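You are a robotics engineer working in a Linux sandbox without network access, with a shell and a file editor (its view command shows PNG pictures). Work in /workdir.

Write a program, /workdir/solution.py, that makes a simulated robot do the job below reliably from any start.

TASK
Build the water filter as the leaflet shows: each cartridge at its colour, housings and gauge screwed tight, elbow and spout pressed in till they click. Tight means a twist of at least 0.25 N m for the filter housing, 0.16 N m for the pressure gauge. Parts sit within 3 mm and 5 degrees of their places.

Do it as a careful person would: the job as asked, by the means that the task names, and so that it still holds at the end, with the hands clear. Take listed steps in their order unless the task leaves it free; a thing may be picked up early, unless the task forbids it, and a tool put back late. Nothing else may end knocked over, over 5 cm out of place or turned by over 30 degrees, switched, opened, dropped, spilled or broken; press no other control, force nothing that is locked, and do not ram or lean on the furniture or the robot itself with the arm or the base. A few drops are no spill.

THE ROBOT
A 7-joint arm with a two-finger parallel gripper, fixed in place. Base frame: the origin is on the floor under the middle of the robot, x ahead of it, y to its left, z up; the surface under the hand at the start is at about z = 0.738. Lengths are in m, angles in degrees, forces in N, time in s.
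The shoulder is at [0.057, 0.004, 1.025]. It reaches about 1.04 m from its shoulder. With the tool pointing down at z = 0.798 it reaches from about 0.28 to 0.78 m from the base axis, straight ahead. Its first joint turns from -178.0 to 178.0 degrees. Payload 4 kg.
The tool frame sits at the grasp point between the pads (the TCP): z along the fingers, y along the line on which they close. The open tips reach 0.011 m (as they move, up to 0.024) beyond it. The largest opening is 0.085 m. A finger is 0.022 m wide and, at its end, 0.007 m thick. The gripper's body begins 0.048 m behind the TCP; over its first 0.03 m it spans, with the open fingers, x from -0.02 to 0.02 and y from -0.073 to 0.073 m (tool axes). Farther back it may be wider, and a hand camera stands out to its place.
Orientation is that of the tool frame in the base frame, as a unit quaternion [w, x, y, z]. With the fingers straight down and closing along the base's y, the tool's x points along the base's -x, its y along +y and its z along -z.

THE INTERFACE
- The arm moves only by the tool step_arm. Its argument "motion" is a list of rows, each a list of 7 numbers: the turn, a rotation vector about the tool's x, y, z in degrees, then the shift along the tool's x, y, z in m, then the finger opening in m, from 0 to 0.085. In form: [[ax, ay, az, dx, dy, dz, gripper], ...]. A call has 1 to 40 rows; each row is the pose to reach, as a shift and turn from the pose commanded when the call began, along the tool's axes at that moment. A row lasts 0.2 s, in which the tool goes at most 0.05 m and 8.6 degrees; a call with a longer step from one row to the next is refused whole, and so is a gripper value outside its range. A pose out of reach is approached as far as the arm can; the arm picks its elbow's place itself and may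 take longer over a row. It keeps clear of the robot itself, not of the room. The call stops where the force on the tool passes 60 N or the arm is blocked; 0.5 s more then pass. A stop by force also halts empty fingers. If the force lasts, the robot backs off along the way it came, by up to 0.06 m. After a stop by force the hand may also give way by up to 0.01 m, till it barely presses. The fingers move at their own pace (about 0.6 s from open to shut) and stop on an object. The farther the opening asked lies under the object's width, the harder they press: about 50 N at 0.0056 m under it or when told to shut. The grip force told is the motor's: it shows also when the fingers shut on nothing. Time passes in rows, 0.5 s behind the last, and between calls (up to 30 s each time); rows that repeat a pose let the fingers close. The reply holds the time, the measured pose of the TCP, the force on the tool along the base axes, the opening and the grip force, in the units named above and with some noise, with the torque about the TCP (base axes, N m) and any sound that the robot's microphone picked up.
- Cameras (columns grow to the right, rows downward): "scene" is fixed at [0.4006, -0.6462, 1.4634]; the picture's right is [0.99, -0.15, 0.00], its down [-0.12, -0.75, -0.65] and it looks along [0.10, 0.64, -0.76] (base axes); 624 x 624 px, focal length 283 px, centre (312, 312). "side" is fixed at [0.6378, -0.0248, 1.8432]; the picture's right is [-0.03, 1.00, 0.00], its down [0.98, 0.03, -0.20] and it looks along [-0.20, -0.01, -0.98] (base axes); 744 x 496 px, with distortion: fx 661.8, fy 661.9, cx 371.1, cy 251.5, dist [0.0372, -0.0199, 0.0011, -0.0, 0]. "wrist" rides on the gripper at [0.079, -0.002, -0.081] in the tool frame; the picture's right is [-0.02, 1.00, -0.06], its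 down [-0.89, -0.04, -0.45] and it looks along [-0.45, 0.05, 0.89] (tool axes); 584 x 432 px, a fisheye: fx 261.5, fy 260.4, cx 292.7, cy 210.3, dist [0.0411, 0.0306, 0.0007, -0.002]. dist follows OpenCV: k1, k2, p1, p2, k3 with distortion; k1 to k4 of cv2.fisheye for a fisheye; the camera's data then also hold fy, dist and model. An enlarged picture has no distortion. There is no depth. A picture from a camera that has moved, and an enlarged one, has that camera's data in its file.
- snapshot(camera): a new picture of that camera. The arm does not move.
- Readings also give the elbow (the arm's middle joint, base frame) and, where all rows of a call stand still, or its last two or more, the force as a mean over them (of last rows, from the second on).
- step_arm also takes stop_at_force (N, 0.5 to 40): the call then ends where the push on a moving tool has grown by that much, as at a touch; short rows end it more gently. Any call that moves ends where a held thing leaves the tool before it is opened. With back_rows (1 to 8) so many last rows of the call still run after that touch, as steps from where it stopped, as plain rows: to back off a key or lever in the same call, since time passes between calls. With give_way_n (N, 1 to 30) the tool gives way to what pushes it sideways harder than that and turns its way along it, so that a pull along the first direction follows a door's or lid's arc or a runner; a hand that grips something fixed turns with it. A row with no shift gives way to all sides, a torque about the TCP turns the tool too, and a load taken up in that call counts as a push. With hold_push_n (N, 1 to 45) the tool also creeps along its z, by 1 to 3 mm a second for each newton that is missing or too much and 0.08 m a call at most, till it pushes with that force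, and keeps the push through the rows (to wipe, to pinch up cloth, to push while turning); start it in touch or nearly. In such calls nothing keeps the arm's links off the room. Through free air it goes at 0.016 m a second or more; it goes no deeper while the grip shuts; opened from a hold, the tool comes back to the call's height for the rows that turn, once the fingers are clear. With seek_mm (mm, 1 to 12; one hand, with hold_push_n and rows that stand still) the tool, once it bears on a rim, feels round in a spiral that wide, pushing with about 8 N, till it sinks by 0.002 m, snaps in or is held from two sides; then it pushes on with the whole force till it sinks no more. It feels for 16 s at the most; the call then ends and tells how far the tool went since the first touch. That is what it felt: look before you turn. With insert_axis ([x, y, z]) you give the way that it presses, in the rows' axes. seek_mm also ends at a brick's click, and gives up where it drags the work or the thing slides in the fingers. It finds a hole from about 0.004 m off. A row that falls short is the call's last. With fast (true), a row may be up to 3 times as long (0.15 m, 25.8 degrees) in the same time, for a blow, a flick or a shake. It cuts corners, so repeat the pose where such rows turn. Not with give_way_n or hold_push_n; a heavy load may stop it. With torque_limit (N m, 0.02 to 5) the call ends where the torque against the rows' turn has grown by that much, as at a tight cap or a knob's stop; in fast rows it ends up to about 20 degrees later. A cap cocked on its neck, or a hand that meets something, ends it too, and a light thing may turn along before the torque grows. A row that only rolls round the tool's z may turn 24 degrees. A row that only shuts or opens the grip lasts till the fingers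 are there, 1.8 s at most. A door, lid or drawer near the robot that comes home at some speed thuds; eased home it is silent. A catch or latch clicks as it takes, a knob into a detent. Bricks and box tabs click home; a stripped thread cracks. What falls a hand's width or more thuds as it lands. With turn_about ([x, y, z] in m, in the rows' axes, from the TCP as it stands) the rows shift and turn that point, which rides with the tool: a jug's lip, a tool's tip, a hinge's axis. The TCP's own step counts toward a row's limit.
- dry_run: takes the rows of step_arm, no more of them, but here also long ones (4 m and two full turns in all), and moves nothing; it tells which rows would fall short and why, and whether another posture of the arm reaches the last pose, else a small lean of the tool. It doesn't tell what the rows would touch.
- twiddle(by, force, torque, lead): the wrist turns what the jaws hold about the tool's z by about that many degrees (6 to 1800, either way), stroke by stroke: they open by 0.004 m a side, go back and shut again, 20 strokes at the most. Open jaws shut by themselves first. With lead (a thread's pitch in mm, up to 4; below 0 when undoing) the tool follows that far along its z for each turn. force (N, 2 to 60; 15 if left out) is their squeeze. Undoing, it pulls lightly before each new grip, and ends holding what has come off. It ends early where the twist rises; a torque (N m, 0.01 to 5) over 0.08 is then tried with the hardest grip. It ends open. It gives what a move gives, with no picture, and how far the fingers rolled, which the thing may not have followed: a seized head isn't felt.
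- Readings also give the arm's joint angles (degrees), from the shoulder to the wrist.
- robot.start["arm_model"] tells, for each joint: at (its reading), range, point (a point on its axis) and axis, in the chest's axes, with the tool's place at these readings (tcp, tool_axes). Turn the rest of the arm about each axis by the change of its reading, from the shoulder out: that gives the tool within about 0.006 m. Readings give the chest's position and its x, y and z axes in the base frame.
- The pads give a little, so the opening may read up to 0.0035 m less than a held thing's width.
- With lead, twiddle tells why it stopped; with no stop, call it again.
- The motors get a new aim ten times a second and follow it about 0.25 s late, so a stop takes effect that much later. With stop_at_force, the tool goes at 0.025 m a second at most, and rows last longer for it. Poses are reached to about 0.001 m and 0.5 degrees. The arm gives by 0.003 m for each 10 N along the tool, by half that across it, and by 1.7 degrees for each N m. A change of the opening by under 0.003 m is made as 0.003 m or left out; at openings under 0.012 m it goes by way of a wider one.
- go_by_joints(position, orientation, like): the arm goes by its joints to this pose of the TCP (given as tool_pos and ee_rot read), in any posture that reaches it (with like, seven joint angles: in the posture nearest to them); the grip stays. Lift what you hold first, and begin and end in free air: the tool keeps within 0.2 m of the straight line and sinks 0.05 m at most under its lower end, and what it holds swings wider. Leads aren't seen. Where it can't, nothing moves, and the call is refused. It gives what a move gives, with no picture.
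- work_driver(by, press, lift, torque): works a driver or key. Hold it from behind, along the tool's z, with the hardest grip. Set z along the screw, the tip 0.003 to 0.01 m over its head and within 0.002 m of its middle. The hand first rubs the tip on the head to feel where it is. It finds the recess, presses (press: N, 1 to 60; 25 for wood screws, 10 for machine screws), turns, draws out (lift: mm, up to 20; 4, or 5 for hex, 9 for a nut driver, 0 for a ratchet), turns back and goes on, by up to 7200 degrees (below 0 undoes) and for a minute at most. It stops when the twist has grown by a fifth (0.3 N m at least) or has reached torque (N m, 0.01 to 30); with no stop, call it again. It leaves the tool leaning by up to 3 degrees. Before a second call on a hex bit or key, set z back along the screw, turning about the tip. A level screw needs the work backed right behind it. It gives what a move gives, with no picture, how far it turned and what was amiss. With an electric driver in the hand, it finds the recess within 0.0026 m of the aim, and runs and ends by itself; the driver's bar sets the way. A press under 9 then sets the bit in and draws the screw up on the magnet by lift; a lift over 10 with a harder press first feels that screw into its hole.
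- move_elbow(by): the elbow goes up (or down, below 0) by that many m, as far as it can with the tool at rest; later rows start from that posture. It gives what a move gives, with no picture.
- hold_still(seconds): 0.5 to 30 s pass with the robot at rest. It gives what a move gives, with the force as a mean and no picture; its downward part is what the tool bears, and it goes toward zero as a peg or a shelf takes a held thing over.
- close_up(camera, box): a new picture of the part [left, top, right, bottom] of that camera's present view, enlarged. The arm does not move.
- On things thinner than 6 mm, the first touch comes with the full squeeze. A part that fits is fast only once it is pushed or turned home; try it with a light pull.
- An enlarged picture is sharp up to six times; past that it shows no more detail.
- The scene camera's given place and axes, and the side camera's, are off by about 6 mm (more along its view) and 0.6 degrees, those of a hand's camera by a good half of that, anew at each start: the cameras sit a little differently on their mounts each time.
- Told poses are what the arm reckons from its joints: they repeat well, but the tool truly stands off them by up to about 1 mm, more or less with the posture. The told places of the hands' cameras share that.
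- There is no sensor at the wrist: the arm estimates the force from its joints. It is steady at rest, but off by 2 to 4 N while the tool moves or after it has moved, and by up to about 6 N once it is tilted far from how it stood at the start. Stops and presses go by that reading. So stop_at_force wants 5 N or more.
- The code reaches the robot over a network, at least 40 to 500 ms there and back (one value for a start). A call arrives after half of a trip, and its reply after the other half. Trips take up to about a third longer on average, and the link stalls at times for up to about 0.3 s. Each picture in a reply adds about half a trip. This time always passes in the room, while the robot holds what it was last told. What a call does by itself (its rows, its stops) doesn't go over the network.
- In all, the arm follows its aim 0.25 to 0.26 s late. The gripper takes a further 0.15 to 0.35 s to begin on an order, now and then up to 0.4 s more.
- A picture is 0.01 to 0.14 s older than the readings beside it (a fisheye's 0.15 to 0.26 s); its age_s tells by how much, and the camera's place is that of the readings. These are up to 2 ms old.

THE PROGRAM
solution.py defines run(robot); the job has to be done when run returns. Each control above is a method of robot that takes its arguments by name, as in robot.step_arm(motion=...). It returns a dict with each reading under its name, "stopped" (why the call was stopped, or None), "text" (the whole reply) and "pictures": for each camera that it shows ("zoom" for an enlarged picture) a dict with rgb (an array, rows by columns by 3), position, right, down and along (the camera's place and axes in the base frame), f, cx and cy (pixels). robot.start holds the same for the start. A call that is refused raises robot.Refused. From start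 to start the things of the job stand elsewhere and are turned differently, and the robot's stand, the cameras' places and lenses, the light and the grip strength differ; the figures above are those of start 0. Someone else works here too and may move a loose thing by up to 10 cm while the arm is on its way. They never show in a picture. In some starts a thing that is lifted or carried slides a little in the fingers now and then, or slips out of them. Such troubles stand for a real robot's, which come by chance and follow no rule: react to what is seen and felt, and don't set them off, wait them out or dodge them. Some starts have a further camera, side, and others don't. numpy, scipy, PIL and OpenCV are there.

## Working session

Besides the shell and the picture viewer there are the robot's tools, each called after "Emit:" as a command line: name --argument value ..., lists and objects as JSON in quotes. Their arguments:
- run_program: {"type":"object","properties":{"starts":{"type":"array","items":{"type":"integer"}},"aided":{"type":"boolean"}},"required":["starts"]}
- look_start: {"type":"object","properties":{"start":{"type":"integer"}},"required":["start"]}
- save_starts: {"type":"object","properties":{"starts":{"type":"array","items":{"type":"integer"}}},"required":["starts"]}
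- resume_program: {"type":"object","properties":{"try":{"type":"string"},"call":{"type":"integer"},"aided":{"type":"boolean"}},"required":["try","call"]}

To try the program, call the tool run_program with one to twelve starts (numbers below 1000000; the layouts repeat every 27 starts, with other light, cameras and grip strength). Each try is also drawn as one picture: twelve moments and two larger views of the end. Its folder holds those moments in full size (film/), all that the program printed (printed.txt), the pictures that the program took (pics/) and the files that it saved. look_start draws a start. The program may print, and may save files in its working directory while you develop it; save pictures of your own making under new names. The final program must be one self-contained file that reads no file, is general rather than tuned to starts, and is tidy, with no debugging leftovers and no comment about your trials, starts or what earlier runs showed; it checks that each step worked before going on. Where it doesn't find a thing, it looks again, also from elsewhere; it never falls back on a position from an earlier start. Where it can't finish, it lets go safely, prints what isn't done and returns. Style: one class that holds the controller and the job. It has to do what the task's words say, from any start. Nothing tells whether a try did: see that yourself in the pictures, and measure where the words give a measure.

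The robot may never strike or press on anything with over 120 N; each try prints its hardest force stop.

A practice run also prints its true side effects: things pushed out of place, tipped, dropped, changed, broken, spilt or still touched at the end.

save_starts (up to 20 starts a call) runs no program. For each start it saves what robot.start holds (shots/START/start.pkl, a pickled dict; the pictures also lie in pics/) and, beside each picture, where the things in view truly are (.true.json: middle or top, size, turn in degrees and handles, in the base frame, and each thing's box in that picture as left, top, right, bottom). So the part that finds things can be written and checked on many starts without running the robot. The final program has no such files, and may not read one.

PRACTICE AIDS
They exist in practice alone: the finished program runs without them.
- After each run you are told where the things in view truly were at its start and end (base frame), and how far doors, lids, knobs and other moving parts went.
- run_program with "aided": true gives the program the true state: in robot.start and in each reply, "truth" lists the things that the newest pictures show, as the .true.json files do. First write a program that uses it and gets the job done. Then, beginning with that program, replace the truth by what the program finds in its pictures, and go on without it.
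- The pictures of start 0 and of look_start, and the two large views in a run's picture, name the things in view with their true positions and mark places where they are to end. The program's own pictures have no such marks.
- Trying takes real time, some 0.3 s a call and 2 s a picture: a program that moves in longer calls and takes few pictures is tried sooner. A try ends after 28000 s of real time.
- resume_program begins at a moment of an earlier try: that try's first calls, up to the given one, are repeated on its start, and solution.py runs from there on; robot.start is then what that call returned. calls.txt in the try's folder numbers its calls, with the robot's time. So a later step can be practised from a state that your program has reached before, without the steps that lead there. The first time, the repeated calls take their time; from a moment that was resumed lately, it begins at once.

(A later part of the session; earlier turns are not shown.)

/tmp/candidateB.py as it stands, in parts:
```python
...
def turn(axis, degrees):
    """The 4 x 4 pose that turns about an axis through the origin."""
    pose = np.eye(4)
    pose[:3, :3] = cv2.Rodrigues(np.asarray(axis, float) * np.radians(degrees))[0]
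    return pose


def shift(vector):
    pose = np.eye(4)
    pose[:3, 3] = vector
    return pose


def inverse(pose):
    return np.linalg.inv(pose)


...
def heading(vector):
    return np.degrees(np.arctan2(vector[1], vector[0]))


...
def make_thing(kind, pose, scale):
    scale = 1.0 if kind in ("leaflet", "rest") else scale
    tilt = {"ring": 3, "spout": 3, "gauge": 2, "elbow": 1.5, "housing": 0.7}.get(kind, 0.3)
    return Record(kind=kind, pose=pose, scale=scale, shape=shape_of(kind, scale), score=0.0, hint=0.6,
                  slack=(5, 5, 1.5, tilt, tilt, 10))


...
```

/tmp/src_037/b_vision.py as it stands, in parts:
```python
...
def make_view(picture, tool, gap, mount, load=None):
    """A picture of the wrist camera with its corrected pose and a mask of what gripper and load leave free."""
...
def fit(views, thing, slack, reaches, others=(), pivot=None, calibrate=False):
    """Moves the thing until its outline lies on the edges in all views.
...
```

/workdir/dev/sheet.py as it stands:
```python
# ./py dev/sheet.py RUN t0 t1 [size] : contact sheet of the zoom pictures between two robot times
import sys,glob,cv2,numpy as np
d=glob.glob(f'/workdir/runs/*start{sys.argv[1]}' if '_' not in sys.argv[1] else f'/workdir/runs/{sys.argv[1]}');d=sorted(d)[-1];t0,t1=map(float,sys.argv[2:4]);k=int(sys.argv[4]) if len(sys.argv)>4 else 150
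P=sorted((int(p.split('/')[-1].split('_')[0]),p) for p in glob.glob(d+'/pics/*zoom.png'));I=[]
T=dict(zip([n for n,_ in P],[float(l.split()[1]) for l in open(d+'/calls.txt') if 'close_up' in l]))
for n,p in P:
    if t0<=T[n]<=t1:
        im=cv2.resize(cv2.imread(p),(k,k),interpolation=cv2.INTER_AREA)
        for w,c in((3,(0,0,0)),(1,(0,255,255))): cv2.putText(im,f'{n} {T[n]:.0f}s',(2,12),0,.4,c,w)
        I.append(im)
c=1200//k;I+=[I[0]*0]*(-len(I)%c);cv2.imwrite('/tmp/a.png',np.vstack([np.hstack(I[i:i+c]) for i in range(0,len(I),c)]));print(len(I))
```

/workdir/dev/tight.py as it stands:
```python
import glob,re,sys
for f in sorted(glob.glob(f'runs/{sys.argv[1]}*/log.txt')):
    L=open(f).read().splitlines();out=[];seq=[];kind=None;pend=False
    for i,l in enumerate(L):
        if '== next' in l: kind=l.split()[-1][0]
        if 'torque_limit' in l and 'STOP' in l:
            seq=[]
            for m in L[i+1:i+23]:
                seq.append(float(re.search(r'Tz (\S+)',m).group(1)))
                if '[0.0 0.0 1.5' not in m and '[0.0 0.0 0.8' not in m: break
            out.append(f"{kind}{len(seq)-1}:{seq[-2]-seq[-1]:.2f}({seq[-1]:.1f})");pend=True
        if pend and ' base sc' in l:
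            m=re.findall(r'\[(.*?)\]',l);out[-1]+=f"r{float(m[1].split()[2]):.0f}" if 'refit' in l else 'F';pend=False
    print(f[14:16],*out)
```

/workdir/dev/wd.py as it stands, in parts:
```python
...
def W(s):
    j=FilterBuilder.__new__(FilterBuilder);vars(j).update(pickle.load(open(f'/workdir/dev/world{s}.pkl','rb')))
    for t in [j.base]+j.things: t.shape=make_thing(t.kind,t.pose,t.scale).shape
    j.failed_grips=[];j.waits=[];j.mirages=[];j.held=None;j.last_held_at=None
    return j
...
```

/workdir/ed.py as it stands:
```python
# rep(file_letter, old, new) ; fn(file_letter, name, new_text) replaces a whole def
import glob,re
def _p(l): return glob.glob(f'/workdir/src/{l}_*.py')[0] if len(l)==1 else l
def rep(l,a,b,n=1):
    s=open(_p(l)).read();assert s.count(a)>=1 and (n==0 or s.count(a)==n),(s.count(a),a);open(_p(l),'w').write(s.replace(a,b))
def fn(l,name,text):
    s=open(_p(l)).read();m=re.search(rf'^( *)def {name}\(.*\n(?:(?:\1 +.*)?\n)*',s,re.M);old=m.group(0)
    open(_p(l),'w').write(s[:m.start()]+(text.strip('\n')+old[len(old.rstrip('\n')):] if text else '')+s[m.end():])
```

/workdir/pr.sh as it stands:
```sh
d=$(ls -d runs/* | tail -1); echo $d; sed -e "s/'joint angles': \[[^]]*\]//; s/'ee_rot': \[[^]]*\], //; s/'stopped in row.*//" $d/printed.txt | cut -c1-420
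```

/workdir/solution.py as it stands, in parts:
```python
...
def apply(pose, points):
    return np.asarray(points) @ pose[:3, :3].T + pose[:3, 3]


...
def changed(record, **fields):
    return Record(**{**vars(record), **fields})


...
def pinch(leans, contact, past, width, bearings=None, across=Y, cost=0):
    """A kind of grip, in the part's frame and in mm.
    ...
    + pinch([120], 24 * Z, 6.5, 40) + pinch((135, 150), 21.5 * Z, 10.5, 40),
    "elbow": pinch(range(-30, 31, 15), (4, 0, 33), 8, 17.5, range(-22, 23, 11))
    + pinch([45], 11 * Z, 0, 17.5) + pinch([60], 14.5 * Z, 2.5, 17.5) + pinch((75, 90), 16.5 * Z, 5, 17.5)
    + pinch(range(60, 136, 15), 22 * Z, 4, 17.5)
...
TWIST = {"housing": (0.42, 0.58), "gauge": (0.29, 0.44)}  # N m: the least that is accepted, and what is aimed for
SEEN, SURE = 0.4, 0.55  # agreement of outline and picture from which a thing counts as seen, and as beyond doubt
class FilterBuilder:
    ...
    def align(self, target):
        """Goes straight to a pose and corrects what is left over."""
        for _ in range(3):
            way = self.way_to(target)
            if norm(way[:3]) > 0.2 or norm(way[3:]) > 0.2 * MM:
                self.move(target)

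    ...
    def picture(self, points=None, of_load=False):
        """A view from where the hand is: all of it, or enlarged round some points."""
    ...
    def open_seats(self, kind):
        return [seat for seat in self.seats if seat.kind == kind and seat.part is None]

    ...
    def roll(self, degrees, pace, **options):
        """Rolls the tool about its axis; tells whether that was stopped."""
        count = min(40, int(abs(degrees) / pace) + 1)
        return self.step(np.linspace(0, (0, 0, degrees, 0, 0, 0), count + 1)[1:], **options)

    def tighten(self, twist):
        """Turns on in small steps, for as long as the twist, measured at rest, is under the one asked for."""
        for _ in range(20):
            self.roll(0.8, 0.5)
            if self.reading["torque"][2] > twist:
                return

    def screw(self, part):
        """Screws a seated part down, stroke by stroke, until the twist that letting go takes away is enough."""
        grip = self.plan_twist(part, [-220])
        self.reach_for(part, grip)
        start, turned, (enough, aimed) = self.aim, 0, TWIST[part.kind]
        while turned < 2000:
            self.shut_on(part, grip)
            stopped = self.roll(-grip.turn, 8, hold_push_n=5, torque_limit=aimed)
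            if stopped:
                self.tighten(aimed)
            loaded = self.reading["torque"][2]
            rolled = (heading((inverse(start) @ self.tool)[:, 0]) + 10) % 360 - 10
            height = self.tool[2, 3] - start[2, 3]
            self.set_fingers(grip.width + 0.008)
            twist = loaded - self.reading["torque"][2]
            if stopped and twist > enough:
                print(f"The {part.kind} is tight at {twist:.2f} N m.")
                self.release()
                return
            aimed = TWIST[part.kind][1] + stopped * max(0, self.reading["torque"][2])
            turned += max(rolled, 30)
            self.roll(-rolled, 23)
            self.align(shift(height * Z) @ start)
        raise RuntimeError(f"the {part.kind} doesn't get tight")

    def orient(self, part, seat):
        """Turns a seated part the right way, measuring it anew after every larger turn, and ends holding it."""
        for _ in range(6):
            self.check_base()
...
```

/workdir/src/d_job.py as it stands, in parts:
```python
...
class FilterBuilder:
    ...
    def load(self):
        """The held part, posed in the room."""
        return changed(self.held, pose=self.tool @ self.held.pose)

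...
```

```bash
cd /workdir && python - <<'EOF'
L=[l.split() for l in open('runs/038_start1042/calls.txt')]
p=0;out=[]
for l in L:
    t=float(l[1])
    if 565<t<672: out.append(f"{l[0]}:{l[3][:2]}{t-p:.1f}"+('*' if len(l)>4 else ''))
    p=t
print(*out)
EOF
for r in 026 027 028; do python dev/tight.py $r; done; grep -A14 "torque_limit.*STOP" runs/024_start43/log.txt | sed -E 's/ +/ /g' | cut -c1-170 | head -12;  grep -B1 -A14 "torque_limit.*STOP" runs/035_start43/log.txt | sed -E 's/ +/ /g; s/ p \[[^]]*\]//' | cut -c1-130
```

```text
280:st3.5 281:st1.8 282:st6.5 283:st1.8 284:st4.1 285:st1.1 286:st1.0 287:st1.9 288:st6.4 289:st2.0 290:st4.2 291:st1.0 292:st1.1 293:st2.3 294:st6.4 295:st2.3 296:st4.3 297:st1.0 298:st1.1 299:st2.4 300:st5.9 301:st1.2 302:st1.3 303:st1.2 304:st1.2 305:st1.4 306:st1.3 307:st1.2 308:st1.2 309:st1.3 310:st1.2 311:st2.0 312:st1.2 313:st1.2 314:st1.2 315:st1.2 316:st1.3 317:st1.2 318:st1.2 319:st1.4 320:st1.2 321:st3.1 322:st4.1 323:st1.0 324:st1.0 325:st1.9 326:st1.9 327:st1.2 328:st1.2 329:st1.5 330:st1.5 331:st1.7
31 h1:0.79(-0.0)r0 h2:0.84(-0.0)r0 h2:0.87(-0.1)r-0 g2:0.83(-0.1)r-0
36 h2:0.76(0.2)r-0 h3:0.87(0.1)r-1 h8:0.46(0.1)r-0 g1:0.31(0.1)r0
39 h2:0.61(0.3)r0 h2:1.15(0.1)r0 h2:0.68(0.2)r-0 g1:0.50(-0.0)r0
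45 h1:0.59(0.1)r0 h4:0.58(0.0)r-0 h7:0.57(0.0)r-0 g4:0.63(-0.1)r-0
46 h2:0.72(-0.1)r0 h10:0.69(-0.0)r-1 h1:0.62(0.0)r0 g3:0.57(-0.0)r-0
48 h2:0.67(-0.1)r0 h2:0.55(0.1)r0 h5:0.92(0.0)r0 g3:0.34(0.1)r0
49 h1:0.54(0.2)r0 h8:0.90(0.1)r-4 h4:0.64(0.1)r-0 g10:0.02(0.2) g1:0.36(0.2)r-0
50 h2:0.91(-0.0)r-0 h2:1.05(0.0)r0 h1:0.65(0.1)r0 g2:0.94(-0.0)r0
28 h1:0.49(0.1)r0 h5:0.77(0.1)r-0 h9:0.86(0.0)r0 g7:0.48(0.0)r0
29 h2:0.94(0.0)r-0 h2:0.69(-0.1)r0 h2:0.74(-0.0)r0 g2:0.66(0.2)r0
35 h7:0.77(-0.1)r0 h2:1.10(0.0)r-0 h4:0.59(0.0)r0 g3:0.60(0.0)r0
37 h4:0.56(0.0)r-0 h2:0.55(0.1)r-0 h2:0.81(-0.1)r0 g3:0.51(-0.0)r-0
48 h2:0.55(0.1)r0 h3:0.62(0.1)r0 h2:0.64(-0.0)r-0 g2:0.60(-0.1)r0
51 h6:0.62(0.0)r0 h4:0.66(-0.1)r-1 h3:1.16(-0.1)r-0 g2:0.97(-0.2)r0
52 h3:0.91(0.1)r-0 h1:0.79(0.1)r-0 h1:0.66(0.1)r1 g2:0.47(0.1)r-0
53 h2:0.64(0.1)r0 h2:0.87(0.0)r-0 h4:1.12(0.1)r0 g4:0.72(0.1)r0
54 h3:0.95(-0.0)r-0 h1:0.80(0.2)r0 h2:0.86(0.0)r-0 g4:0.44(0.1)r0
57 h4:1.15(-0.0)r0 h3:0.68(0.0)r0 h4:0.71(-0.1)r0
58
60 h2:0.88(0.1)r-0 h2:0.54(0.1)r-0 h2:0.95(-0.0)r0 g1:0.25(0.2) g4:0.82(0.1)r-0
61 h3:0.94(-0.1)r0 h3:0.77(-0.1)r-0
63 h3:0.87(0.0)r-0 h10:0.73(0.0)r-0 h4:0.76(0.1)r1 g5:0.47(0.1)r-0
66 h3:1.24(-0.1)r-0 h2:0.72(-0.0)r-0 h3:0.80(-0.1)r-0 g4:0.60(0.1)r0
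67 h4:0.76(0.0)r-0 h2:0.71(0.1)r-0 h3:0.72(0.1)r0 g2:0.57(0.1)r0
 645.9 .step [ 0.0 0.0 220.0 0.0 0.0 0.0 0.0] {'hold_push_n': 5, 'torque_limit': 0.6000000000000001} p [602.4 129.8 877.1] F [0.8 1.3 0.1] Tz -0.17 g 51.9 STOP stopped in
 647.5 .step [0.0 0.0 2.0 0.0 0.0 0.0 0.0] p [602.4 129.9 877.1] F [ 0.7 -0.2 0.5] Tz 0.09 g 51.9 
 649.0 .step [0.0 0.0 2.0 0.0 0.0 0.0 0.0] p [602.4 129.9 877.0] F [-1.0 -0.4 -1.1] Tz 0.23 g 51.9 
 650.5 .step [0.0 0.0 2.0 0.0 0.0 0.0 0.0] p [602.3 129.9 876.9] F [-0.3 -1.2 1.7] Tz 0.64 g 51.9 
 652.0 .step [0.0 0.0 2.0 0.0 0.0 0.0 0.0] p [602.3 130.2 876.8] F [ 0.3 -0.6 -0.6] Tz 0.73 g 51.9 
 653.7 .step [0.0 0.0 2.0 0.0 0.0 0.0 0.0] p [602.6 130.6 876.9] F [ 0.1 1.2 -1.9] Tz 0.6 g 51.6 
 655.2 .step [0.0 0.0 2.0 0.0 0.0 0.0 0.0] p [602.6 130.3 876.8] F [ 4.1 2.3 -1.0] Tz 0.5 g 51.6 
 656.7 .step [0.0 0.0 2.0 0.0 0.0 0.0 0.0] p [602.6 130.3 876.9] F [-0.3 0.7 -1.3] Tz 0.65 g 51.6 
 658.2 .step [0.0 0.0 2.0 0.0 0.0 0.0 0.0] p [602.7 130.6 876.9] F [ 1.9 0.6 -2.1] Tz 0.74 g 51.6 
 659.8 .step [ 0.0 0.0 0.0 0.0 0.0 0.0 59.7] p [602.9 130.1 877.1] F [-0.7 1.6 -1.1] Tz -0.12 g 60.3 
 661.3 .step [ 0.0 0.0 0.0 0.0 0.0 0.0 70.3] p [602.8 130.2 877.1] F [-0.6 1.6 -1.2] Tz -0.13 g 70.5 
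 663.2 .step [ 0.0 0.0 -0.0 0.0 0.0 -45.0 70.3] p [602.4 129.9 922.5] F [ 0.3 0.0 -1.7] Tz -0.28 g 70.5 
 277.4 .step [0.0 0.0 0.0 0.0 0.0 0.0 0.0] F [-0.7 0.5 -0.7] Tz -0.03 g 38.4 
 281.1 .step [ 0.0 0.0 220.0 0.0 0.0 0.0 0.0] {'hold_push_n': 5, 'torque_limit': 0.44} F [ 0.8 1.0 -1.6] Tz -0.36 g 38.4 STOP stop
 282.2 .step [0.0 0.0 0.8 0.0 0.0 0.0 0.0] F [ 2.5 0.3 -1.9] Tz -0.14 g 38.4 
 283.4 .step [0.0 0.0 0.8 0.0 0.0 0.0 0.0] F [ 3.7 0.7 -2.6] Tz 0.19 g 38.4 
 284.6 .step [0.0 0.0 0.8 0.0 0.0 0.0 0.0] F [ 4.4 -0.6 -1.6] Tz 0.2 g 38.4 
 285.7 .step [0.0 0.0 0.8 0.0 0.0 0.0 0.0] F [3.3 0.3 0.0] Tz 0.21 g 38.4 
 286.8 .step [0.0 0.0 0.8 0.0 0.0 0.0 0.0] F [ 3.8 -0.4 -1.0] Tz 0.26 g 38.4 
 288.0 .step [0.0 0.0 0.8 0.0 0.0 0.0 0.0] F [ 3.9 0.0 -0.8] Tz 0.28 g 38.4 
 289.1 .step [0.0 0.0 0.8 0.0 0.0 0.0 0.0] F [ 4.3 -0.2 -0.3] Tz 0.25 g 38.4 
 290.2 .step [0.0 0.0 0.8 0.0 0.0 0.0 0.0] F [ 4.7 0.2 -1.1] Tz 0.18 g 38.4 
 291.4 .step [0.0 0.0 0.8 0.0 0.0 0.0 0.0] F [ 5.5 0.2 -0.2] Tz 0.24 g 38.1 
 292.5 .step [0.0 0.0 0.8 0.0 0.0 0.0 0.0] F [ 1.4 -0.3 -1.2] Tz 0.29 g 38.1 
 293.6 .step [0.0 0.0 0.8 0.0 0.0 0.0 0.0] F [ 0.6 -0.7 0.0] Tz 0.34 g 38.1 
 294.8 .step [0.0 0.0 0.8 0.0 0.0 0.0 0.0] F [ 0.8 -0.7 -0.1] Tz 0.37 g 38.1 
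 295.9 .step [0.0 0.0 0.8 0.0 0.0 0.0 0.0] F [ 0.2 -0.4 -0.3] Tz 0.53 g 38.1 
 297.3 .step [ 0.0 0.0 0.0 0.0 0.0 0.0 46.6] F [ 0.1 0.1 -1.4] Tz -0.02 g 46.5 
```

```bash
cd /workdir
python - <<'EOF'
L=[l.split() for l in open('runs/038_start1043/calls.txt')]
p=0;out=[]
for l in L:
    t=float(l[1])
    if 1590<t<1760: out.append(f"\n{l[0]}@{t:.0f}" if l[3][:2]=='cl' else f"{l[3][:1]}{t-p:.1f}")
    p=t
print(*out)
EOF
./py dev/sheet.py 1043 1600 1760 200
```

```text
h1.3 
756@1592 h3.9 
758@1596 s4.3 g5.8 g1.6 h1.3 
763@1609 s1.2 s3.5 s1.6 s1.6 s1.8 s1.7 s1.5 s1.9 g7.7 h1.3 
774@1634 g2.7 h1.4 
777@1638 h3.9 
779@1642 s3.5 g7.5 g1.6 h1.4 
784@1656 s1.3 s3.4 s1.6 s1.5 s1.7 s1.4 s1.8 g5.6 h1.4 
794@1677 g3.8 h1.3 
797@1682 h4.0 
799@1686 s3.8 g3.3 h1.3 
803@1695 s1.3 s3.4 s1.5 s1.1 h1.3 s1.1 s1.0 s1.1 s1.1 s1.0 s1.0 s1.1 s1.0 s1.1 s1.0 s1.2 s1.0 s1.1 s1.4 s2.0 g2.7 h1.5 
826@1726 g2.7 h1.4 
829@1730 h4.0 
831@1735 g3.5 h1.4 
834@1740 g3.0 h1.3 
837@1744 s3.4 g1.5 g6.2 h1.3 
842@1757 s1.8
18
```

View /tmp/a.png

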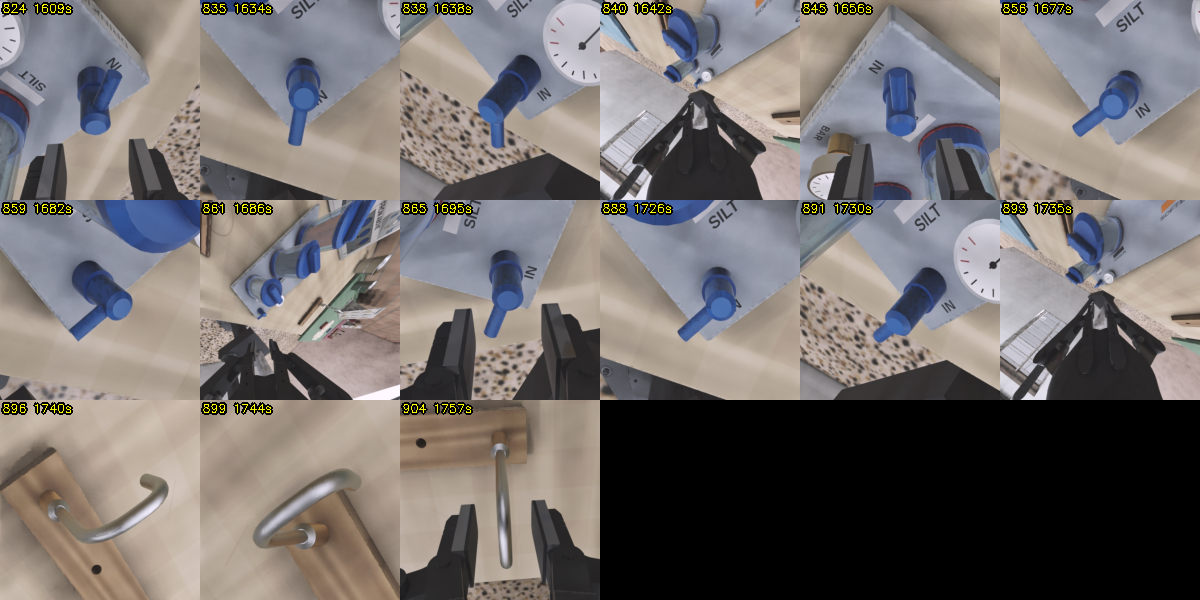

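```bash
cd /workdir && sed -n '/^def make_view/,/^def project/p' src/b_vision.py | head -40; cat > /tmp/t4.py <<'EOF'
exec(open('/workdir/dev/wd.py').read())
import json
j=W(4)
def view(n):
    d=json.load(open(f'/workdir/runs/038_start1043/pics/{n}_zoom.json'));d['rgb']=cv2.imread(f'/workdir/runs/038_start1043/pics/{n}_zoom.png')[...,::-1].copy()
    v=make_view(d,np.eye(4),.03,np.eye(4));return make_view(d,v.pose@inverse(j.camera),.03,np.eye(4))
for n in (856,859,865,888,891):
    v=view(n);best=max((fit([v],make_thing('elbow',shift((.240+dx,.318+dy,.765))@turn(Z,8),.955),(6,6,2,.5,.5,8),(8,6,4,3,2,1.5,1)) for dx in (-.005,0,.005) for dy in (-.005,0,.005)),key=lambda t:t.score)
    print(n,round(best.score,2),round(heading(best.pose[:,0]),1))
EOF
./py /tmp/t4.py; for f in runs/02[4-8]*/log.txt; do awk '/== next/{k=$NF} k~/elbow/ && /(exam|refit) elbow/{a=b;b=c;c=$0} k~/elbow/ && /refit base/{d=$NF} END{if(c){n=split(a,A," ");m=split(b,B," ");o=split(c,C," ");print substr(FILENAME,15,2),A[n],B[m],C[o],"base",d}}' $f; done
```

```text
def make_view(picture, tool, gap, mount, load=None):
    """A picture of the wrist camera with its corrected pose and a mask of what gripper and load leave free."""
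    told = shift(picture["position"])
    told[:3, :3] = np.transpose([picture["right"], picture["down"], picture["along"]])
    view = Record(pose=told @ mount, focal=np.array([picture["f"], picture.get("fy", picture["f"])]),
                  centre=np.array([picture["cx"], picture["cy"]]) - 0.5,
                  fisheye=picture["dist"] if picture.get("model") == "fisheye" else None,
                  colours=cv2.GaussianBlur(picture["rgb"].astype(np.uint16) * 200, (0, 0), 0.8))
    free = np.ones(view.colours.shape[:2], np.uint8)
    rows, columns = np.indices(free.shape)
    if view.fisheye is not None:
        free[np.hypot(columns - view.centre[0], rows - view.centre[1]) > 1.15 * view.focal[0]] = 0
    for corners in finger_solids(gap) + ([apply(load.pose, points) for points in load.shape.corners] if load else []):
        cv2.fillConvexPoly(free, cv2.convexHull(project(view, apply(tool, corners)).astype(np.int32)), 0)
    view.free = cv2.erode(free, np.ones((9, 9)), borderValue=0)
    return view


def tint(colours, channel):
    """One channel of a view's colours: all three, their lightness, or how red, blue or dark blue they are."""
    rgb = colours.astype(np.float32) / (200 * 255)
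    if channel == "rgb":
        return rgb
    red, green, blue = np.moveaxis(rgb, -1, 0)
    if channel == "light":
        return (red + green + blue) / 3
    total = red + green + blue + 0.12
    if channel == "red":
        return 2 * np.minimum(red + blue - 2 * green, 2 * (red - green).clip(0)) / total
    return 2 * (blue - red) / total - (0.2 * np.log(total) if channel == "navy" else 0)


def sample(image, pixels, method=cv2.INTER_LINEAR):
    """The image's values at an array of pixel positions."""
    grid = pixels.astype(np.float32)
    return cv2.remap(image, grid, None, method) if grid.ndim == 3 else cv2.remap(image, grid[None], None, method)[0]


def pixel_size(view, point):
    return norm(point - view.pose[:3, 3]) / view.focal[0]
856 0.54 4.6
859 0.68 5.2
865 0.71 4.8
888 0.64 10.1
891 0.67 10.0
27 -16.6/-16.0 -15.5/-16.0 -21.3/-21.0 base -20.5/-21.0
34 -67.5/-67.0 -4.1/-4.0 -4.4/-5.0 base -4.8/-5.0
42 69.8/70.0 -88.5/-89.0 -87.8/-88.0 base -88.0/-88.0
43 87.6/88.0 -11.4/-11.0 -11.7/-12.0 base -12.0/-12.0
44 26.5/27.0 7.5/7.0 7.3/7.0 base 7.1/7.0
47 -103.5/-103.0 -115.4/-103.0 -103.4/-104.0 base -115.9/-116.0
55 28.9/29.0 28.9/29.0 28.9/29.0 base 28.1/28.0
56  106.2/106.0 106.1/106.0 base 
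59 70.2/70.0 70.1/70.0 69.3/69.0 base 70.1/70.0
60 -76.2/-76.0 -76.3/-76.0 -32.1/-70.0 base 
62 -0.4/0.0 -0.3/0.0 -0.5/0.0 base -0.1/0.0
64 98.3/98.0 98.3/98.0 98.4/98.0 base 98.8/99.0
65 162.6/163.0 162.6/163.0 162.9/163.0 base 162.9/163.0
68 -0.7/-1.0 -0.6/-1.0 -0.3/-1.0 base -0.7/-1.0
31 -66.6/-67.0 -66.5/-67.0 -66.4/-66.0 base -66.3/-66.0
36 -102.1/-102.0 -102.2/-102.0 -101.2/-101.0 base -101.5/-101.0
39 -79.8/-80.0 -79.8/-80.0 -81.6/-82.0 base -81.2/-81.0
45 3.1/3.0 3.4/3.0 7.0/7.0 base 7.6/8.0
46 -169.6/-170.0 -169.7/-170.0 -169.6/-170.0 base -170.2/-170.0
48 105.9/106.0 105.8/106.0 104.2/104.0 base 102.9/103.0
49 -54.9/-55.0 -54.9/-55.0 -54.7/-55.0 base -54.1/-54.0
50 -89.5/-90.0 -89.5/-90.0 -88.3/-88.0 base -88.5/-89.0
28 29.3/29.0 29.3/29.0 28.0/28.0 base 28.5/29.0
29 -8.4/-8.0 -8.1/-8.0 -8.7/-9.0 base -8.6/-9.0
35 -0.6/-1.0 -0.6/-1.0 1.3/1.0 base -0.0/0.0
37 97.0/97.0 97.1/97.0 100.4/100.0 base 99.4/99.0
48 104.3/105.0 104.3/105.0 101.6/102.0 base 103.8/104.0
51 -89.9/-90.0 -89.8/-90.0 -89.2/-89.0 base -89.3/-89.0
52 -93.6/-93.0 -93.5/-93.0 -92.7/-93.0 base -93.4/-94.0
53 108.3/108.0 108.4/108.0 107.4/107.0 base 107.7/108.0
54 -19.9/-20.0 -19.2/-20.0 -21.3/-21.0 base -20.3/-20.0
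60 115.3/115.0 115.3/115.0 115.1/115.0 base 116.2/116.0
63 -97.4/-97.0 -97.4/-97.0 -101.5/-101.0 base -101.0/-101.0
66 -82.9/-83.0 -83.3/-83.0 -80.0/-80.0 base -81.3/-81.0
67 -2.7/-3.0 -2.8/-3.0 -4.0/-4.0 base -4.3/-4.0
```

```bash
cd /workdir && cat > /tmp/e.py <<'EOF'
from ed import *
rep('c','''pinch(range(-30, 31, 15), (4, 0, 33), 8, 17.5, range(-22, 23, 11))
''','''pinch(range(-30, 31, 15), (4, 0, 33), 8, 17.5, (-11, 0, 11))
    + pinch(range(-30, 31, 15), (4, 0, 33), 8, 17.5, (-22, 22), cost=2.5)
''')
rep('d','''        for _ in range(20):
            self.roll(0.8, 0.5)
''','''        for _ in range(10):
            self.roll(1.5, 1)
''')
rep('d','''    def screw(self, part):
        """Screws a seated part down, stroke by stroke, until the twist that letting go takes away is enough."""
''','''    def base_turned_along(self, part):
        """Whether the base is seen to have turned about a part that is screwed into it."""
        views, axis = [self.picture(apply(self.base.pose, self.base.shape.cloud))], shift(part.pose[:3, 3])
        guesses = [changed(self.base, pose=axis @ turn(Z, -degrees) @ inverse(axis) @ self.base.pose)
                   for degrees in range(0, 45, 4)]
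        fits = [fit(views, guess, (2, 2, 0.7, 0.1, 0.1, 2), (7, 5, 3, 2, 1.5), self.things) for guess in guesses]
        best = max(fits, key=lambda base: base.score)
        return best.score > SEEN and heading((inverse(self.base.pose) @ best.pose)[:, 0]) < -4

    def screw(self, part):
        """Screws a seated part down, stroke by stroke, until the twist that letting go takes away is enough.

        The base stands loose, but it takes more than the twist asked for to turn it on the table.
        """
''')
rep('d','''            self.align(shift(height * Z) @ start)
        raise''','''            self.align(shift(height * Z) @ start)
            if stopped and self.base_turned_along(part):
                print(f"The {part.kind} is so tight that the base turns along.")
                self.release()
                return
        raise''')
EOF
PYTHONPATH=. python /tmp/e.py
cat > dev/e23.py <<'EOF'
# logs the base-turn check after every screwing; the first housing must end by it where the table is slippery
_screw=Dev.screw;_tight=Dev.tighten;_rel=Dev.release;DEV.part=None;DEV.force=False
def probe(s,part):
    v=[s.picture(apply(s.base.pose,s.base.shape.cloud))];a=shift(part.pose[:3,3])
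    F=[fit(v,changed(s.base,pose=a@turn(Z,-d)@inverse(a)@s.base.pose),(2,2,.7,.1,.1,2),(7,5,3,2,1.5),s.things) for d in range(0,45,4)]
    log('PROBE',part.kind,*[f"{heading((inverse(s.base.pose)@f.pose)[:,0]):.0f}:{f.score:.2f}" for f in F],F[0].points_in_view)
def release(s,part=None):
    if DEV.part: p,DEV.part=DEV.part,None;probe(s,p)
    _rel(s,part)
def screw(s,part):
    DEV.part=part;DEV.force=part.kind=='housing' and len(s.open_seats('housing'))==3 and -15<heading(s.base.pose[:,0])<3
    TWIST['housing']=(3 if DEV.force else .42,.58);_screw(s,part)
Dev.screw=screw;Dev.release=release;Dev.tighten=lambda s,t:_tight(s,1.4 if DEV.force else t)
EOF
./mk && python /tmp/lint.py; awk 'length>120' solution.py; ./mk dev 'MAXSET=5'; cat dev/e23.py >> solution.py
```

```text
unused ['run', '__init__']
attrs []
```

Emit:
run_program --starts '[1042,43,68,1043,48,60]' --aided true

```text
start 1042: the program ran to its end; ended at 1639 s after 825 calls; force stops 0; side effects: none; picture: runs/039_start1042/film.png
truly, at the start (base frame, m): filter base middle [0.597, 0.096, 0.76], turned -9.0 degrees; sealing ring middle [0.508, 0.355, 0.75], turned 50.0 degrees; white cartridge middle [0.459, 0.433, 0.78], turned -3.0 degrees; sealing ring middle [0.59, 0.319, 0.75], turned 61.0 degrees; black cartridge middle [0.702, 0.472, 0.78], turned 110.0 degrees; sealing ring middle [0.673, 0.283, 0.75], turned -97.0 degrees; orange cartridge middle [0.533, 0.428, 0.78], turned -101.0 degrees; filter housing middle [0.424, -0.078, 0.759], turned -55.0 degrees; filter housing middle [0.557, -0.067, 0.759], turned 66.0 degrees; filter housing middle [0.704, -0.249, 0.759], turned 43.0 degrees; pressure gauge middle [0.464, -0.336, 0.751], turned -144.0 degrees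; inlet elbow middle [0.356, -0.28, 0.739], turned 6.0 degrees; swan-neck spout middle [0.563, -0.302, 0.816], turned -15.0 degrees; seal rest middle [0.59, 0.319, 0.74], turned -114.0 degrees
truly, at the end (base frame, m): filter base middle [0.591, 0.097, 0.76], turned -24.0 degrees; sealing ring middle [0.515, 0.165, 0.767], turned 23.0 degrees; white cartridge middle [0.516, 0.166, 0.813], turned -38.0 degrees; sealing ring middle [0.604, 0.127, 0.767], turned 22.0 degrees; black cartridge middle [0.604, 0.128, 0.813], turned -56.0 degrees; sealing ring middle [0.692, 0.089, 0.767], turned -123.0 degrees; orange cartridge middle [0.693, 0.089, 0.813], turned -154.0 degrees; filter housing middle [0.516, 0.166, 0.832], turned 12.0 degrees; filter housing middle [0.604, 0.128, 0.832], turned -18.0 degrees; filter housing middle [0.693, 0.089, 0.832], turned 100.0 degrees; pressure gauge middle [0.529, 0.076, 0.789], turned 45.0 degrees; inlet elbow middle [0.45, 0.111, 0.788], turned -24.0 degrees; swan-neck spout middle [0.676, -0.015, 0.842], turned -25.0 degrees
The housing is so tight that the base turns along.
The housing is tight at 0.78 N m.
The housing is tight at 0.84 N m.
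The gauge is tight at 0.68 N m.
The elbow clicked.
The spout clicked.
The filter is built.

start 43: the program ran to its end; ended at 1524 s after 784 calls; force stops 0; side effects: none; picture: runs/039_start43/film.png
truly, at the start (base frame, m): filter base middle [0.597, 0.096, 0.76], turned -9.0 degrees; sealing ring middle [0.508, 0.355, 0.75], turned 50.0 degrees; white cartridge middle [0.459, 0.433, 0.78], turned -3.0 degrees; sealing ring middle [0.59, 0.319, 0.75], turned 61.0 degrees; black cartridge middle [0.702, 0.472, 0.78], turned 110.0 degrees; sealing ring middle [0.673, 0.283, 0.75], turned -97.0 degrees; orange cartridge middle [0.533, 0.428, 0.78], turned -102.0 degrees; filter housing middle [0.424, -0.078, 0.759], turned -55.0 degrees; filter housing middle [0.557, -0.067, 0.759], turned 66.0 degrees; filter housing middle [0.704, -0.249, 0.759], turned 43.0 degrees; pressure gauge middle [0.464, -0.336, 0.751], turned -144.0 degrees; inlet elbow middle [0.356, -0.281, 0.739], turned 6.0 degrees; swan-neck spout middle [0.563, -0.302, 0.816], turned -15.0 degrees; seal rest middle [0.59, 0.319, 0.74], turned -114.0 degrees
truly, at the end (base frame, m): filter base middle [0.597, 0.093, 0.76], turned -13.0 degrees; sealing ring middle [0.511, 0.148, 0.767], turned 30.0 degrees; white cartridge middle [0.511, 0.149, 0.813], turned -30.0 degrees; sealing ring middle [0.604, 0.126, 0.767], turned 37.0 degrees; black cartridge middle [0.605, 0.126, 0.813], turned 21.0 degrees; sealing ring middle [0.698, 0.104, 0.767], turned -120.0 degrees; orange cartridge middle [0.699, 0.104, 0.813], turned -144.0 degrees; filter housing middle [0.511, 0.149, 0.832], turned 7.0 degrees; filter housing middle [0.604, 0.126, 0.832], turned -9.0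 degrees; filter housing middle [0.698, 0.104, 0.832], turned 113.0 degrees; pressure gauge middle [0.54, 0.062, 0.789], turned 45.0 degrees; inlet elbow middle [0.456, 0.082, 0.788], turned -13.0 degrees; swan-neck spout middle [0.701, -0.001, 0.842], turned -14.0 degrees
The housing is so tight that the base turns along.
The housing is tight at 0.88 N m.
The housing is tight at 0.72 N m.
The gauge is tight at 0.84 N m.
The elbow clicked.
The spout clicked.
The filter is built.

start 68: the program ran to its end; ended at 1373 s after 842 calls; force stops 0; side effects: none; picture: runs/039_start68/film.png
truly, at the start (base frame, m): filter base middle [0.499, 0.169, 0.773], turned 7.0 degrees; sealing ring middle [0.367, 0.377, 0.763], turned 80.0 degrees; white cartridge middle [0.518, -0.024, 0.792], turned -96.0 degrees; sealing ring middle [0.455, 0.369, 0.763], turned 88.0 degrees; black cartridge middle [0.375, 0.486, 0.792], turned 44.0 degrees; sealing ring middle [0.541, 0.355, 0.763], turned 79.0 degrees; orange cartridge middle [0.572, 0.518, 0.792], turned 95.0 degrees; filter housing middle [0.408, 0.036, 0.771], turned -179.0 degrees; filter housing middle [0.456, 0.502, 0.807], turned -28.0 degrees; filter housing middle [0.619, -0.104, 0.771], turned -101.0 degrees; pressure gauge middle [0.503, -0.276, 0.764], turned -83.0 degrees; inlet elbow middle [0.398, -0.132, 0.752], turned -103.0 degrees; swan-neck spout middle [0.574, -0.256, 0.827], turned -1.0 degrees; seal rest middle [0.454, 0.368, 0.753], turned -97.0 degrees
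truly, at the end (base frame, m): filter base middle [0.498, 0.169, 0.773], turned 7.0 degrees; sealing ring middle [0.587, 0.211, 0.779], turned 55.0 degrees; white cartridge middle [0.402, 0.191, 0.824], turned -49.0 degrees; sealing ring middle [0.401, 0.19, 0.779], turned 75.0 degrees; black cartridge middle [0.494, 0.201, 0.824], turned 14.0 degrees; sealing ring middle [0.494, 0.201, 0.779], turned 61.0 degrees; orange cartridge middle [0.587, 0.212, 0.824], turned 143.0 degrees; filter housing middle [0.586, 0.212, 0.842], turned -132.0 degrees; filter housing middle [0.494, 0.201, 0.842], turned -110.0 degrees; filter housing middle [0.401, 0.191, 0.842], turned 78.0 degrees; pressure gauge middle [0.456, 0.122, 0.801], turned 138.0 degrees; inlet elbow middle [0.373, 0.112, 0.8], turned 7.0 degrees; swan-neck spout middle [0.623, 0.117, 0.852], turned 6.0 degrees
The housing is tight at 0.88 N m.
The housing is tight at 0.61 N m.
The housing is tight at 0.78 N m.
The gauge is tight at 0.60 N m.
The elbow clicked.
The spout clicked.
The filter is built.

start 1043: the program ran to its end; ended at 2161 s after 1047 calls; force stops 0; side effects: none; picture: runs/039_start1043/film.png
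truly, at the start (base frame, m): filter base middle [0.365, 0.374, 0.761], turned 6.0 degrees; sealing ring middle [0.207, 0.53, 0.752], turned 145.0 degrees; white cartridge middle [0.207, 0.665, 0.78], turned -26.0 degrees; sealing ring middle [0.277, 0.579, 0.752], turned 123.0 degrees; black cartridge middle [0.114, 0.49, 0.78], turned -51.0 degrees; sealing ring middle [0.355, 0.632, 0.752], turned 108.0 degrees; orange cartridge middle [0.317, 0.717, 0.78], turned 115.0 degrees; filter housing middle [0.394, 0.081, 0.759], turned 116.0 degrees; filter housing middle [0.521, 0.129, 0.759], turned -117.0 degrees; filter housing middle [0.615, 0.191, 0.759], turned 110.0 degrees; pressure gauge middle [0.553, 0.063, 0.751], turned 72.0 degrees; inlet elbow middle [0.529, -0.056, 0.74], turned -44.0 degrees; swan-neck spout middle [0.679, 0.051, 0.816], turned 35.0 degrees; fitting block middle [0.596, 0.028, 0.745], turned -55.0 degrees
truly, at the end (base frame, m): filter base middle [0.365, 0.374, 0.761], turned 6.0 degrees; sealing ring middle [0.268, 0.397, 0.767], turned 141.0 degrees; white cartridge middle [0.267, 0.397, 0.813], turned -42.0 degrees; sealing ring middle [0.362, 0.407, 0.767], turned 106.0 degrees; black cartridge middle [0.362, 0.407, 0.813], turned -92.0 degrees; sealing ring middle [0.456, 0.417, 0.767], turned 153.0 degrees; orange cartridge middle [0.456, 0.417, 0.813], turned 134.0 degrees; filter housing middle [0.362, 0.407, 0.831], turned 113.0 degrees; filter housing middle [0.456, 0.417, 0.831], turned 54.0 degrees; filter housing middle [0.267, 0.397, 0.831], turned 111.0 degrees; pressure gauge middle [0.322, 0.326, 0.789], turned -148.0 degrees; inlet elbow middle [0.237, 0.318, 0.788], turned 6.0 degrees; swan-neck spout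 middle [0.493, 0.32, 0.842], turned 5.0 degrees; fitting block middle [0.596, 0.028, 0.745], turned -55.0 degrees
Setback: the ring slipped out of the fingers
Setback: the cartridge slipped out of the fingers
The housing is tight at 0.86 N m.
The housing is tight at 1.10 N m.
The housing is tight at 0.71 N m.
Setback: the gauge slipped out of the fingers
Setback: the gauge has moved
The gauge is tight at 0.55 N m.
The elbow clicked.
The spout clicked.
The filter is built.

start 48: the program ran to its end; ended at 1866 s after 975 calls; force stops 0; side effects: none; picture: runs/039_start48/film.png
truly, at the start (base frame, m): filter base middle [0.485, 0.086, 0.761], turned 104.0 degrees; sealing ring middle [0.343, 0.256, 0.749], turned 89.0 degrees; white cartridge middle [0.356, 0.366, 0.781], turned -136.0 degrees; sealing ring middle [0.428, 0.281, 0.749], turned 124.0 degrees; black cartridge middle [0.5, 0.398, 0.781], turned -63.0 degrees; sealing ring middle [0.524, 0.31, 0.749], turned -75.0 degrees; orange cartridge middle [0.646, 0.462, 0.781], turned 126.0 degrees; filter housing middle [0.439, -0.147, 0.759], turned -163.0 degrees; filter housing middle [0.554, -0.195, 0.759], turned -150.0 degrees; filter housing middle [0.727, -0.183, 0.759], turned -179.0 degrees; pressure gauge middle [0.578, -0.371, 0.751], turned -94.0 degrees; inlet elbow middle [0.512, -0.356, 0.739], turned -177.0 degrees; swan-neck spout middle [0.661, -0.311, 0.817], turned -1.0 degrees; fitting block middle [0.578, -0.281, 0.745], turned -91.0 degrees
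truly, at the end (base frame, m): filter base middle [0.485, 0.086, 0.761], turned 104.0 degrees; sealing ring middle [0.428, 0.172, 0.767], turned 83.0 degrees; white cartridge middle [0.475, -0.017, 0.814], turned 172.0 degrees; sealing ring middle [0.475, -0.017, 0.767], turned 123.0 degrees; black cartridge middle [0.452, 0.078, 0.814], turned -96.0 degrees; sealing ring middle [0.452, 0.078, 0.767], turned -106.0 degrees; orange cartridge middle [0.427, 0.172, 0.814], turned 122.0 degrees; filter housing middle [0.475, -0.017, 0.833], turned 67.0 degrees; filter housing middle [0.428, 0.172, 0.833], turned -86.0 degrees; filter housing middle [0.452, 0.078, 0.833], turned 129.0 degrees; pressure gauge middle [0.539, 0.049, 0.79], turned 25.0 degrees; inlet elbow middle [0.56, -0.035, 0.789], turned 103.0 degrees; swan-neck spout middle [0.521, 0.223, 0.844], turned 103.0 degrees
The housing is tight at 1.11 N m.
The housing is tight at 0.71 N m.
Setback: the fingers met something on their way to the housing
The housing is tight at 0.58 N m.
The gauge is tight at 0.72 N m.
The elbow clicked.
Setback: the spout isn't where it was seen
The spout clicked.
The filter is built.

start 60: the program ran to its end; ended at 1524 s after 811 calls; force stops 0; side effects: none; picture: runs/039_start60/film.png
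truly, at the start (base frame, m): filter base middle [0.635, 0.146, 0.773], turned 116.0 degrees; sealing ring middle [0.507, 0.395, 0.761], turned 68.0 degrees; white cartridge middle [0.542, 0.46, 0.794], turned 46.0 degrees; sealing ring middle [0.598, 0.39, 0.761], turned -93.0 degrees; black cartridge middle [0.621, -0.086, 0.794], turned 43.0 degrees; sealing ring middle [0.689, 0.379, 0.761], turned -69.0 degrees; orange cartridge middle [0.398, 0.422, 0.794], turned -164.0 degrees; filter housing middle [0.498, -0.08, 0.771], turned 155.0 degrees; filter housing middle [0.682, 0.478, 0.81], turned -58.0 degrees; filter housing middle [0.767, -0.069, 0.771], turned 65.0 degrees; pressure gauge middle [0.697, -0.284, 0.763], turned 13.0 degrees; inlet elbow middle [0.564, -0.239, 0.75], turned -76.0 degrees; swan-neck spout middle [0.706, -0.194, 0.833], turned 10.0 degrees; seal rest middle [0.601, 0.388, 0.751], turned -95.0 degrees
truly, at the end (base frame, m): filter base middle [0.632, 0.145, 0.773], turned 115.0 degrees; sealing ring middle [0.599, 0.128, 0.78], turned 44.0 degrees; white cartridge middle [0.642, 0.035, 0.83], turned -3.0 degrees; sealing ring middle [0.642, 0.034, 0.78], turned -117.0 degrees; black cartridge middle [0.6, 0.129, 0.83], turned 60.0 degrees; sealing ring middle [0.555, 0.223, 0.78], turned 11.0 degrees; orange cartridge middle [0.555, 0.224, 0.83], turned 176.0 degrees; filter housing middle [0.643, 0.035, 0.85], turned -148.0 degrees; filter housing middle [0.599, 0.129, 0.85], turned 110.0 degrees; filter housing middle [0.556, 0.224, 0.85], turned 119.0 degrees; pressure gauge middle [0.697, 0.117, 0.804], turned 171.0 degrees; inlet elbow middle [0.736, 0.032, 0.803], turned 115.0 degrees; swan-neck spout middle [0.643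, 0.296, 0.861], turned 115.0 degrees
The housing is tight at 1.43 N m.
The housing is tight at 1.13 N m.
The housing is tight at 0.82 N m.
The gauge is tight at 0.64 N m.
The elbow clicked.
The spout clicked.
The filter is built.
```

```bash
cd /workdir; python - <<'EOF'
import glob,re
for f in sorted(glob.glob('runs/039*/log.txt')):
    L=open(f).read().splitlines();out=[]
    for i,l in enumerate(L):
        if 'PROBE' in l:
            w=l.split();P=[tuple(map(float,x.split(':'))) for x in w[3:-1]];b=max(P,key=lambda p:p[1]);o=max((p for p in P if abs(p[0]-b[0])>2),key=lambda p:p[1])
            tr=[re.search(r'yaw \S+/(\S+)',m).group(1) for m in ([x for x in L[:i] if ' base sc' in x][-1],[x for x in L[i:] if ' base sc' in x][0])]
            out.append(f"{w[2][0]} {b[0]:.0f}:{b[1]} (next {o[0]:.0f}:{o[1]}) true {float(tr[1])-float(tr[0]):.0f} |")
    print(f[14:18],*out)
EOF
python dev/tight.py 039; grep -B9 SETBACK runs/039_start48/log.txt | sed -E 's/ +/ /g; s/\{.stop_at_force.: /{/; s/stopped in row/r/; s/: the force.*//' | cut -c1-170
```

```text
1042 h -13:0.67 (next -18:0.22) true -13 | h -1:0.75 (next -8:0.19) true 0 | h -1:0.73 (next -19:0.21) true -2 | g 0:0.73 (next -7:0.24) true 0 |
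1043 h 0:0.66 (next -7:0.14) true 0 | h -0:0.78 (next -8:0.21) true 0 | h 0:0.77 (next -7:0.21) true 0 | g 0:0.75 (next -7:0.21) true 0 |
43/l h -4:0.7 (next -10:0.18) true -4 | h -0:0.77 (next -3:0.34) true 0 | h -0:0.78 (next -3:0.27) true 0 | g -0:0.78 (next -40:0.27) true 0 |
48/l h 1:0.73 (next -7:0.24) true 0 | h 0:0.7 (next -9:0.2) true 0 | h 0:0.83 (next -7:0.29) true 0 | g 0:0.73 (next -10:0.27) true 0 |
60/l h -1:0.77 (next -6:0.23) true -1 | h 0:0.8 (next -8:0.2) true 0 | h 0:0.78 (next -3:0.25) true 0 | g -0:0.71 (next -45:0.28) true 0 |
68/l h -0:0.69 (next -8:0.19) true 0 | h -0:0.74 (next -3:0.3) true -1 | h -0:0.85 (next -7:0.22) true 0 | g 0:0.75 (next -7:0.24) true 0 |
10 h10:0.75(0.0) h10:0.97(-0.1)F h3:0.78(-0.1)r-1 h3:0.84(-0.1)r-1 g1:0.68(-0.1)r0
10 h3:0.86(-0.2)r0 h2:1.10(0.0)r-0 h2:0.71(-0.1)r0 g5:0.55(-0.1)r0
43 h10:0.82(-0.1) h10:0.81(-0.1)r-4 h2:0.88(-0.1)r-0 h2:0.72(-0.1)r-0 g2:0.84(-0.1)r-0
48 h2:1.11(0.0)r1 h2:0.71(0.1)r0 h1:0.58(0.0)r0 g3:0.72(0.2)r0
60 h3:1.43(0.2)r-2 h3:1.13(0.1)r-0 h2:0.82(0.1)r0 g4:0.64(0.0)r-0
68 h1:0.37(0.2) h2:0.88(0.1)r0 h2:0.61(0.1)r-0 h6:0.78(0.1)r0 g10:-0.02(0.3) g2:0.27(0.2) g4:0.60(0.1)r0
 810.5 .go_b [-21 38 0 72 0 76 0] p [ 539.2 -184.9 932.4] F [1.0 0.6 0.4] Tz 0.23 g 70.5 
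 815.6 .go_b [-39 18 -1 124 -45 25 55] p [ 446.4 -183.7 897.2] F [ 1.6 3.8 -1.5] Tz -0.21 g 70.5 
 816.8 #67 exam housing sc 0.69 moved [ 1.3 -1.4 -0.3] [ -0.3 -0.7 -45.1] err [-0.7 0.5 -0.1] tilt 90.4/91
 816.8 plan housing 25 4.2 ((5, 180), 75) 1.4s
 820.4 .step [ 0.0 0.0 0.0 0.0 0.0 0.0 66.2] p [ 446.6 -183.7 897.2] F [ 1.5 3.6 -1.6] Tz -0.19 g 66.4 
 822.7 .go_b [-33 39 0 101 -24 35 82] p [ 518.7 -217.9 811.5] F [2.0 2.1 0.2] Tz 0.18 g 66.4 
 823.8 #69 refit housing sc 0.71 moved [ 0.8 -0.0 0.1] [-0.2 -0.2 0.0] err [0.1 0.4 0.0] tilt 90.5/91
 825.0 .step [-0.1 0.0 0.2 0.7 0.3 5.1 66.2] p [ 520.8 -216.7 806.8] F [ 1.3 0.8 -0.3] Tz 0.16 g 66.4 
 827.5 .step [ 0.0 0.0 0.0 -0.0 -0.0 40.0 66.2] {8} p [ 528.3 -212.8 775.5] F [-0.4 1.9 -0.4] Tz -0.13 g 66.4 STOP r 9
 827.5 SETBACK RuntimeError: the fingers met something on their way to the housing < f mount_next mount_next take reach_for
--
1511.5 .go_b [-25 20 -1 105 -25 52 33] p [485.1 -75.4 943.0] F [1.2 1.5 0.5] Tz 0.23 g 26.8 
1512.7 #107 exam elbow sc 0.78 moved [-0.2 1.4 -1.3] [-0.2 -1.0 -1.8] err [-1.0 -0.4 -1.1] tilt 1.0/0 yaw 102.5/103.0
1516.5 #109 refit base sc 0.75 moved [ 0.1 0.6 -0.3] [ 0.0 -0.0 -0.1] err [-1.8 -1.3 0.8] tilt 0.1/0 yaw 104.2/104.0
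1516.5 CONFIRM elbow (-128, -45.2) {'aside': 1.4, 'above': -0.8, 'lean': 1.0, 'turn': -1.7} True
1516.5 == next spout
1519.0 .go_b [ -9 36 0 95 -31 32 34] p [651.8 -7.2 877.7] F [-0.4 0.7 -0.6] Tz 0.14 g 26.8 
1523.9 .go_b [-29 65 -1 51 -45 83 40] p [687.7 -93.0 851.8] F [ 2.3 2.7 -1.2] Tz 0.39 g 26.8 
1525.1 ODD spout [754.2 24.0 740.4] 0.04 11s
1525.1 #110 NOTFOUND spout sc 0.30 moved [0.0 0.0 0.0] [ 0.0 0.0 -0.0] err [117.2 274.0 -16.6] tilt 93.3/104 yaw -95.9/-64.0
1525.1 SETBACK RuntimeError: the spout isn't where it was seen < f mount_next mount_next examine examine
```

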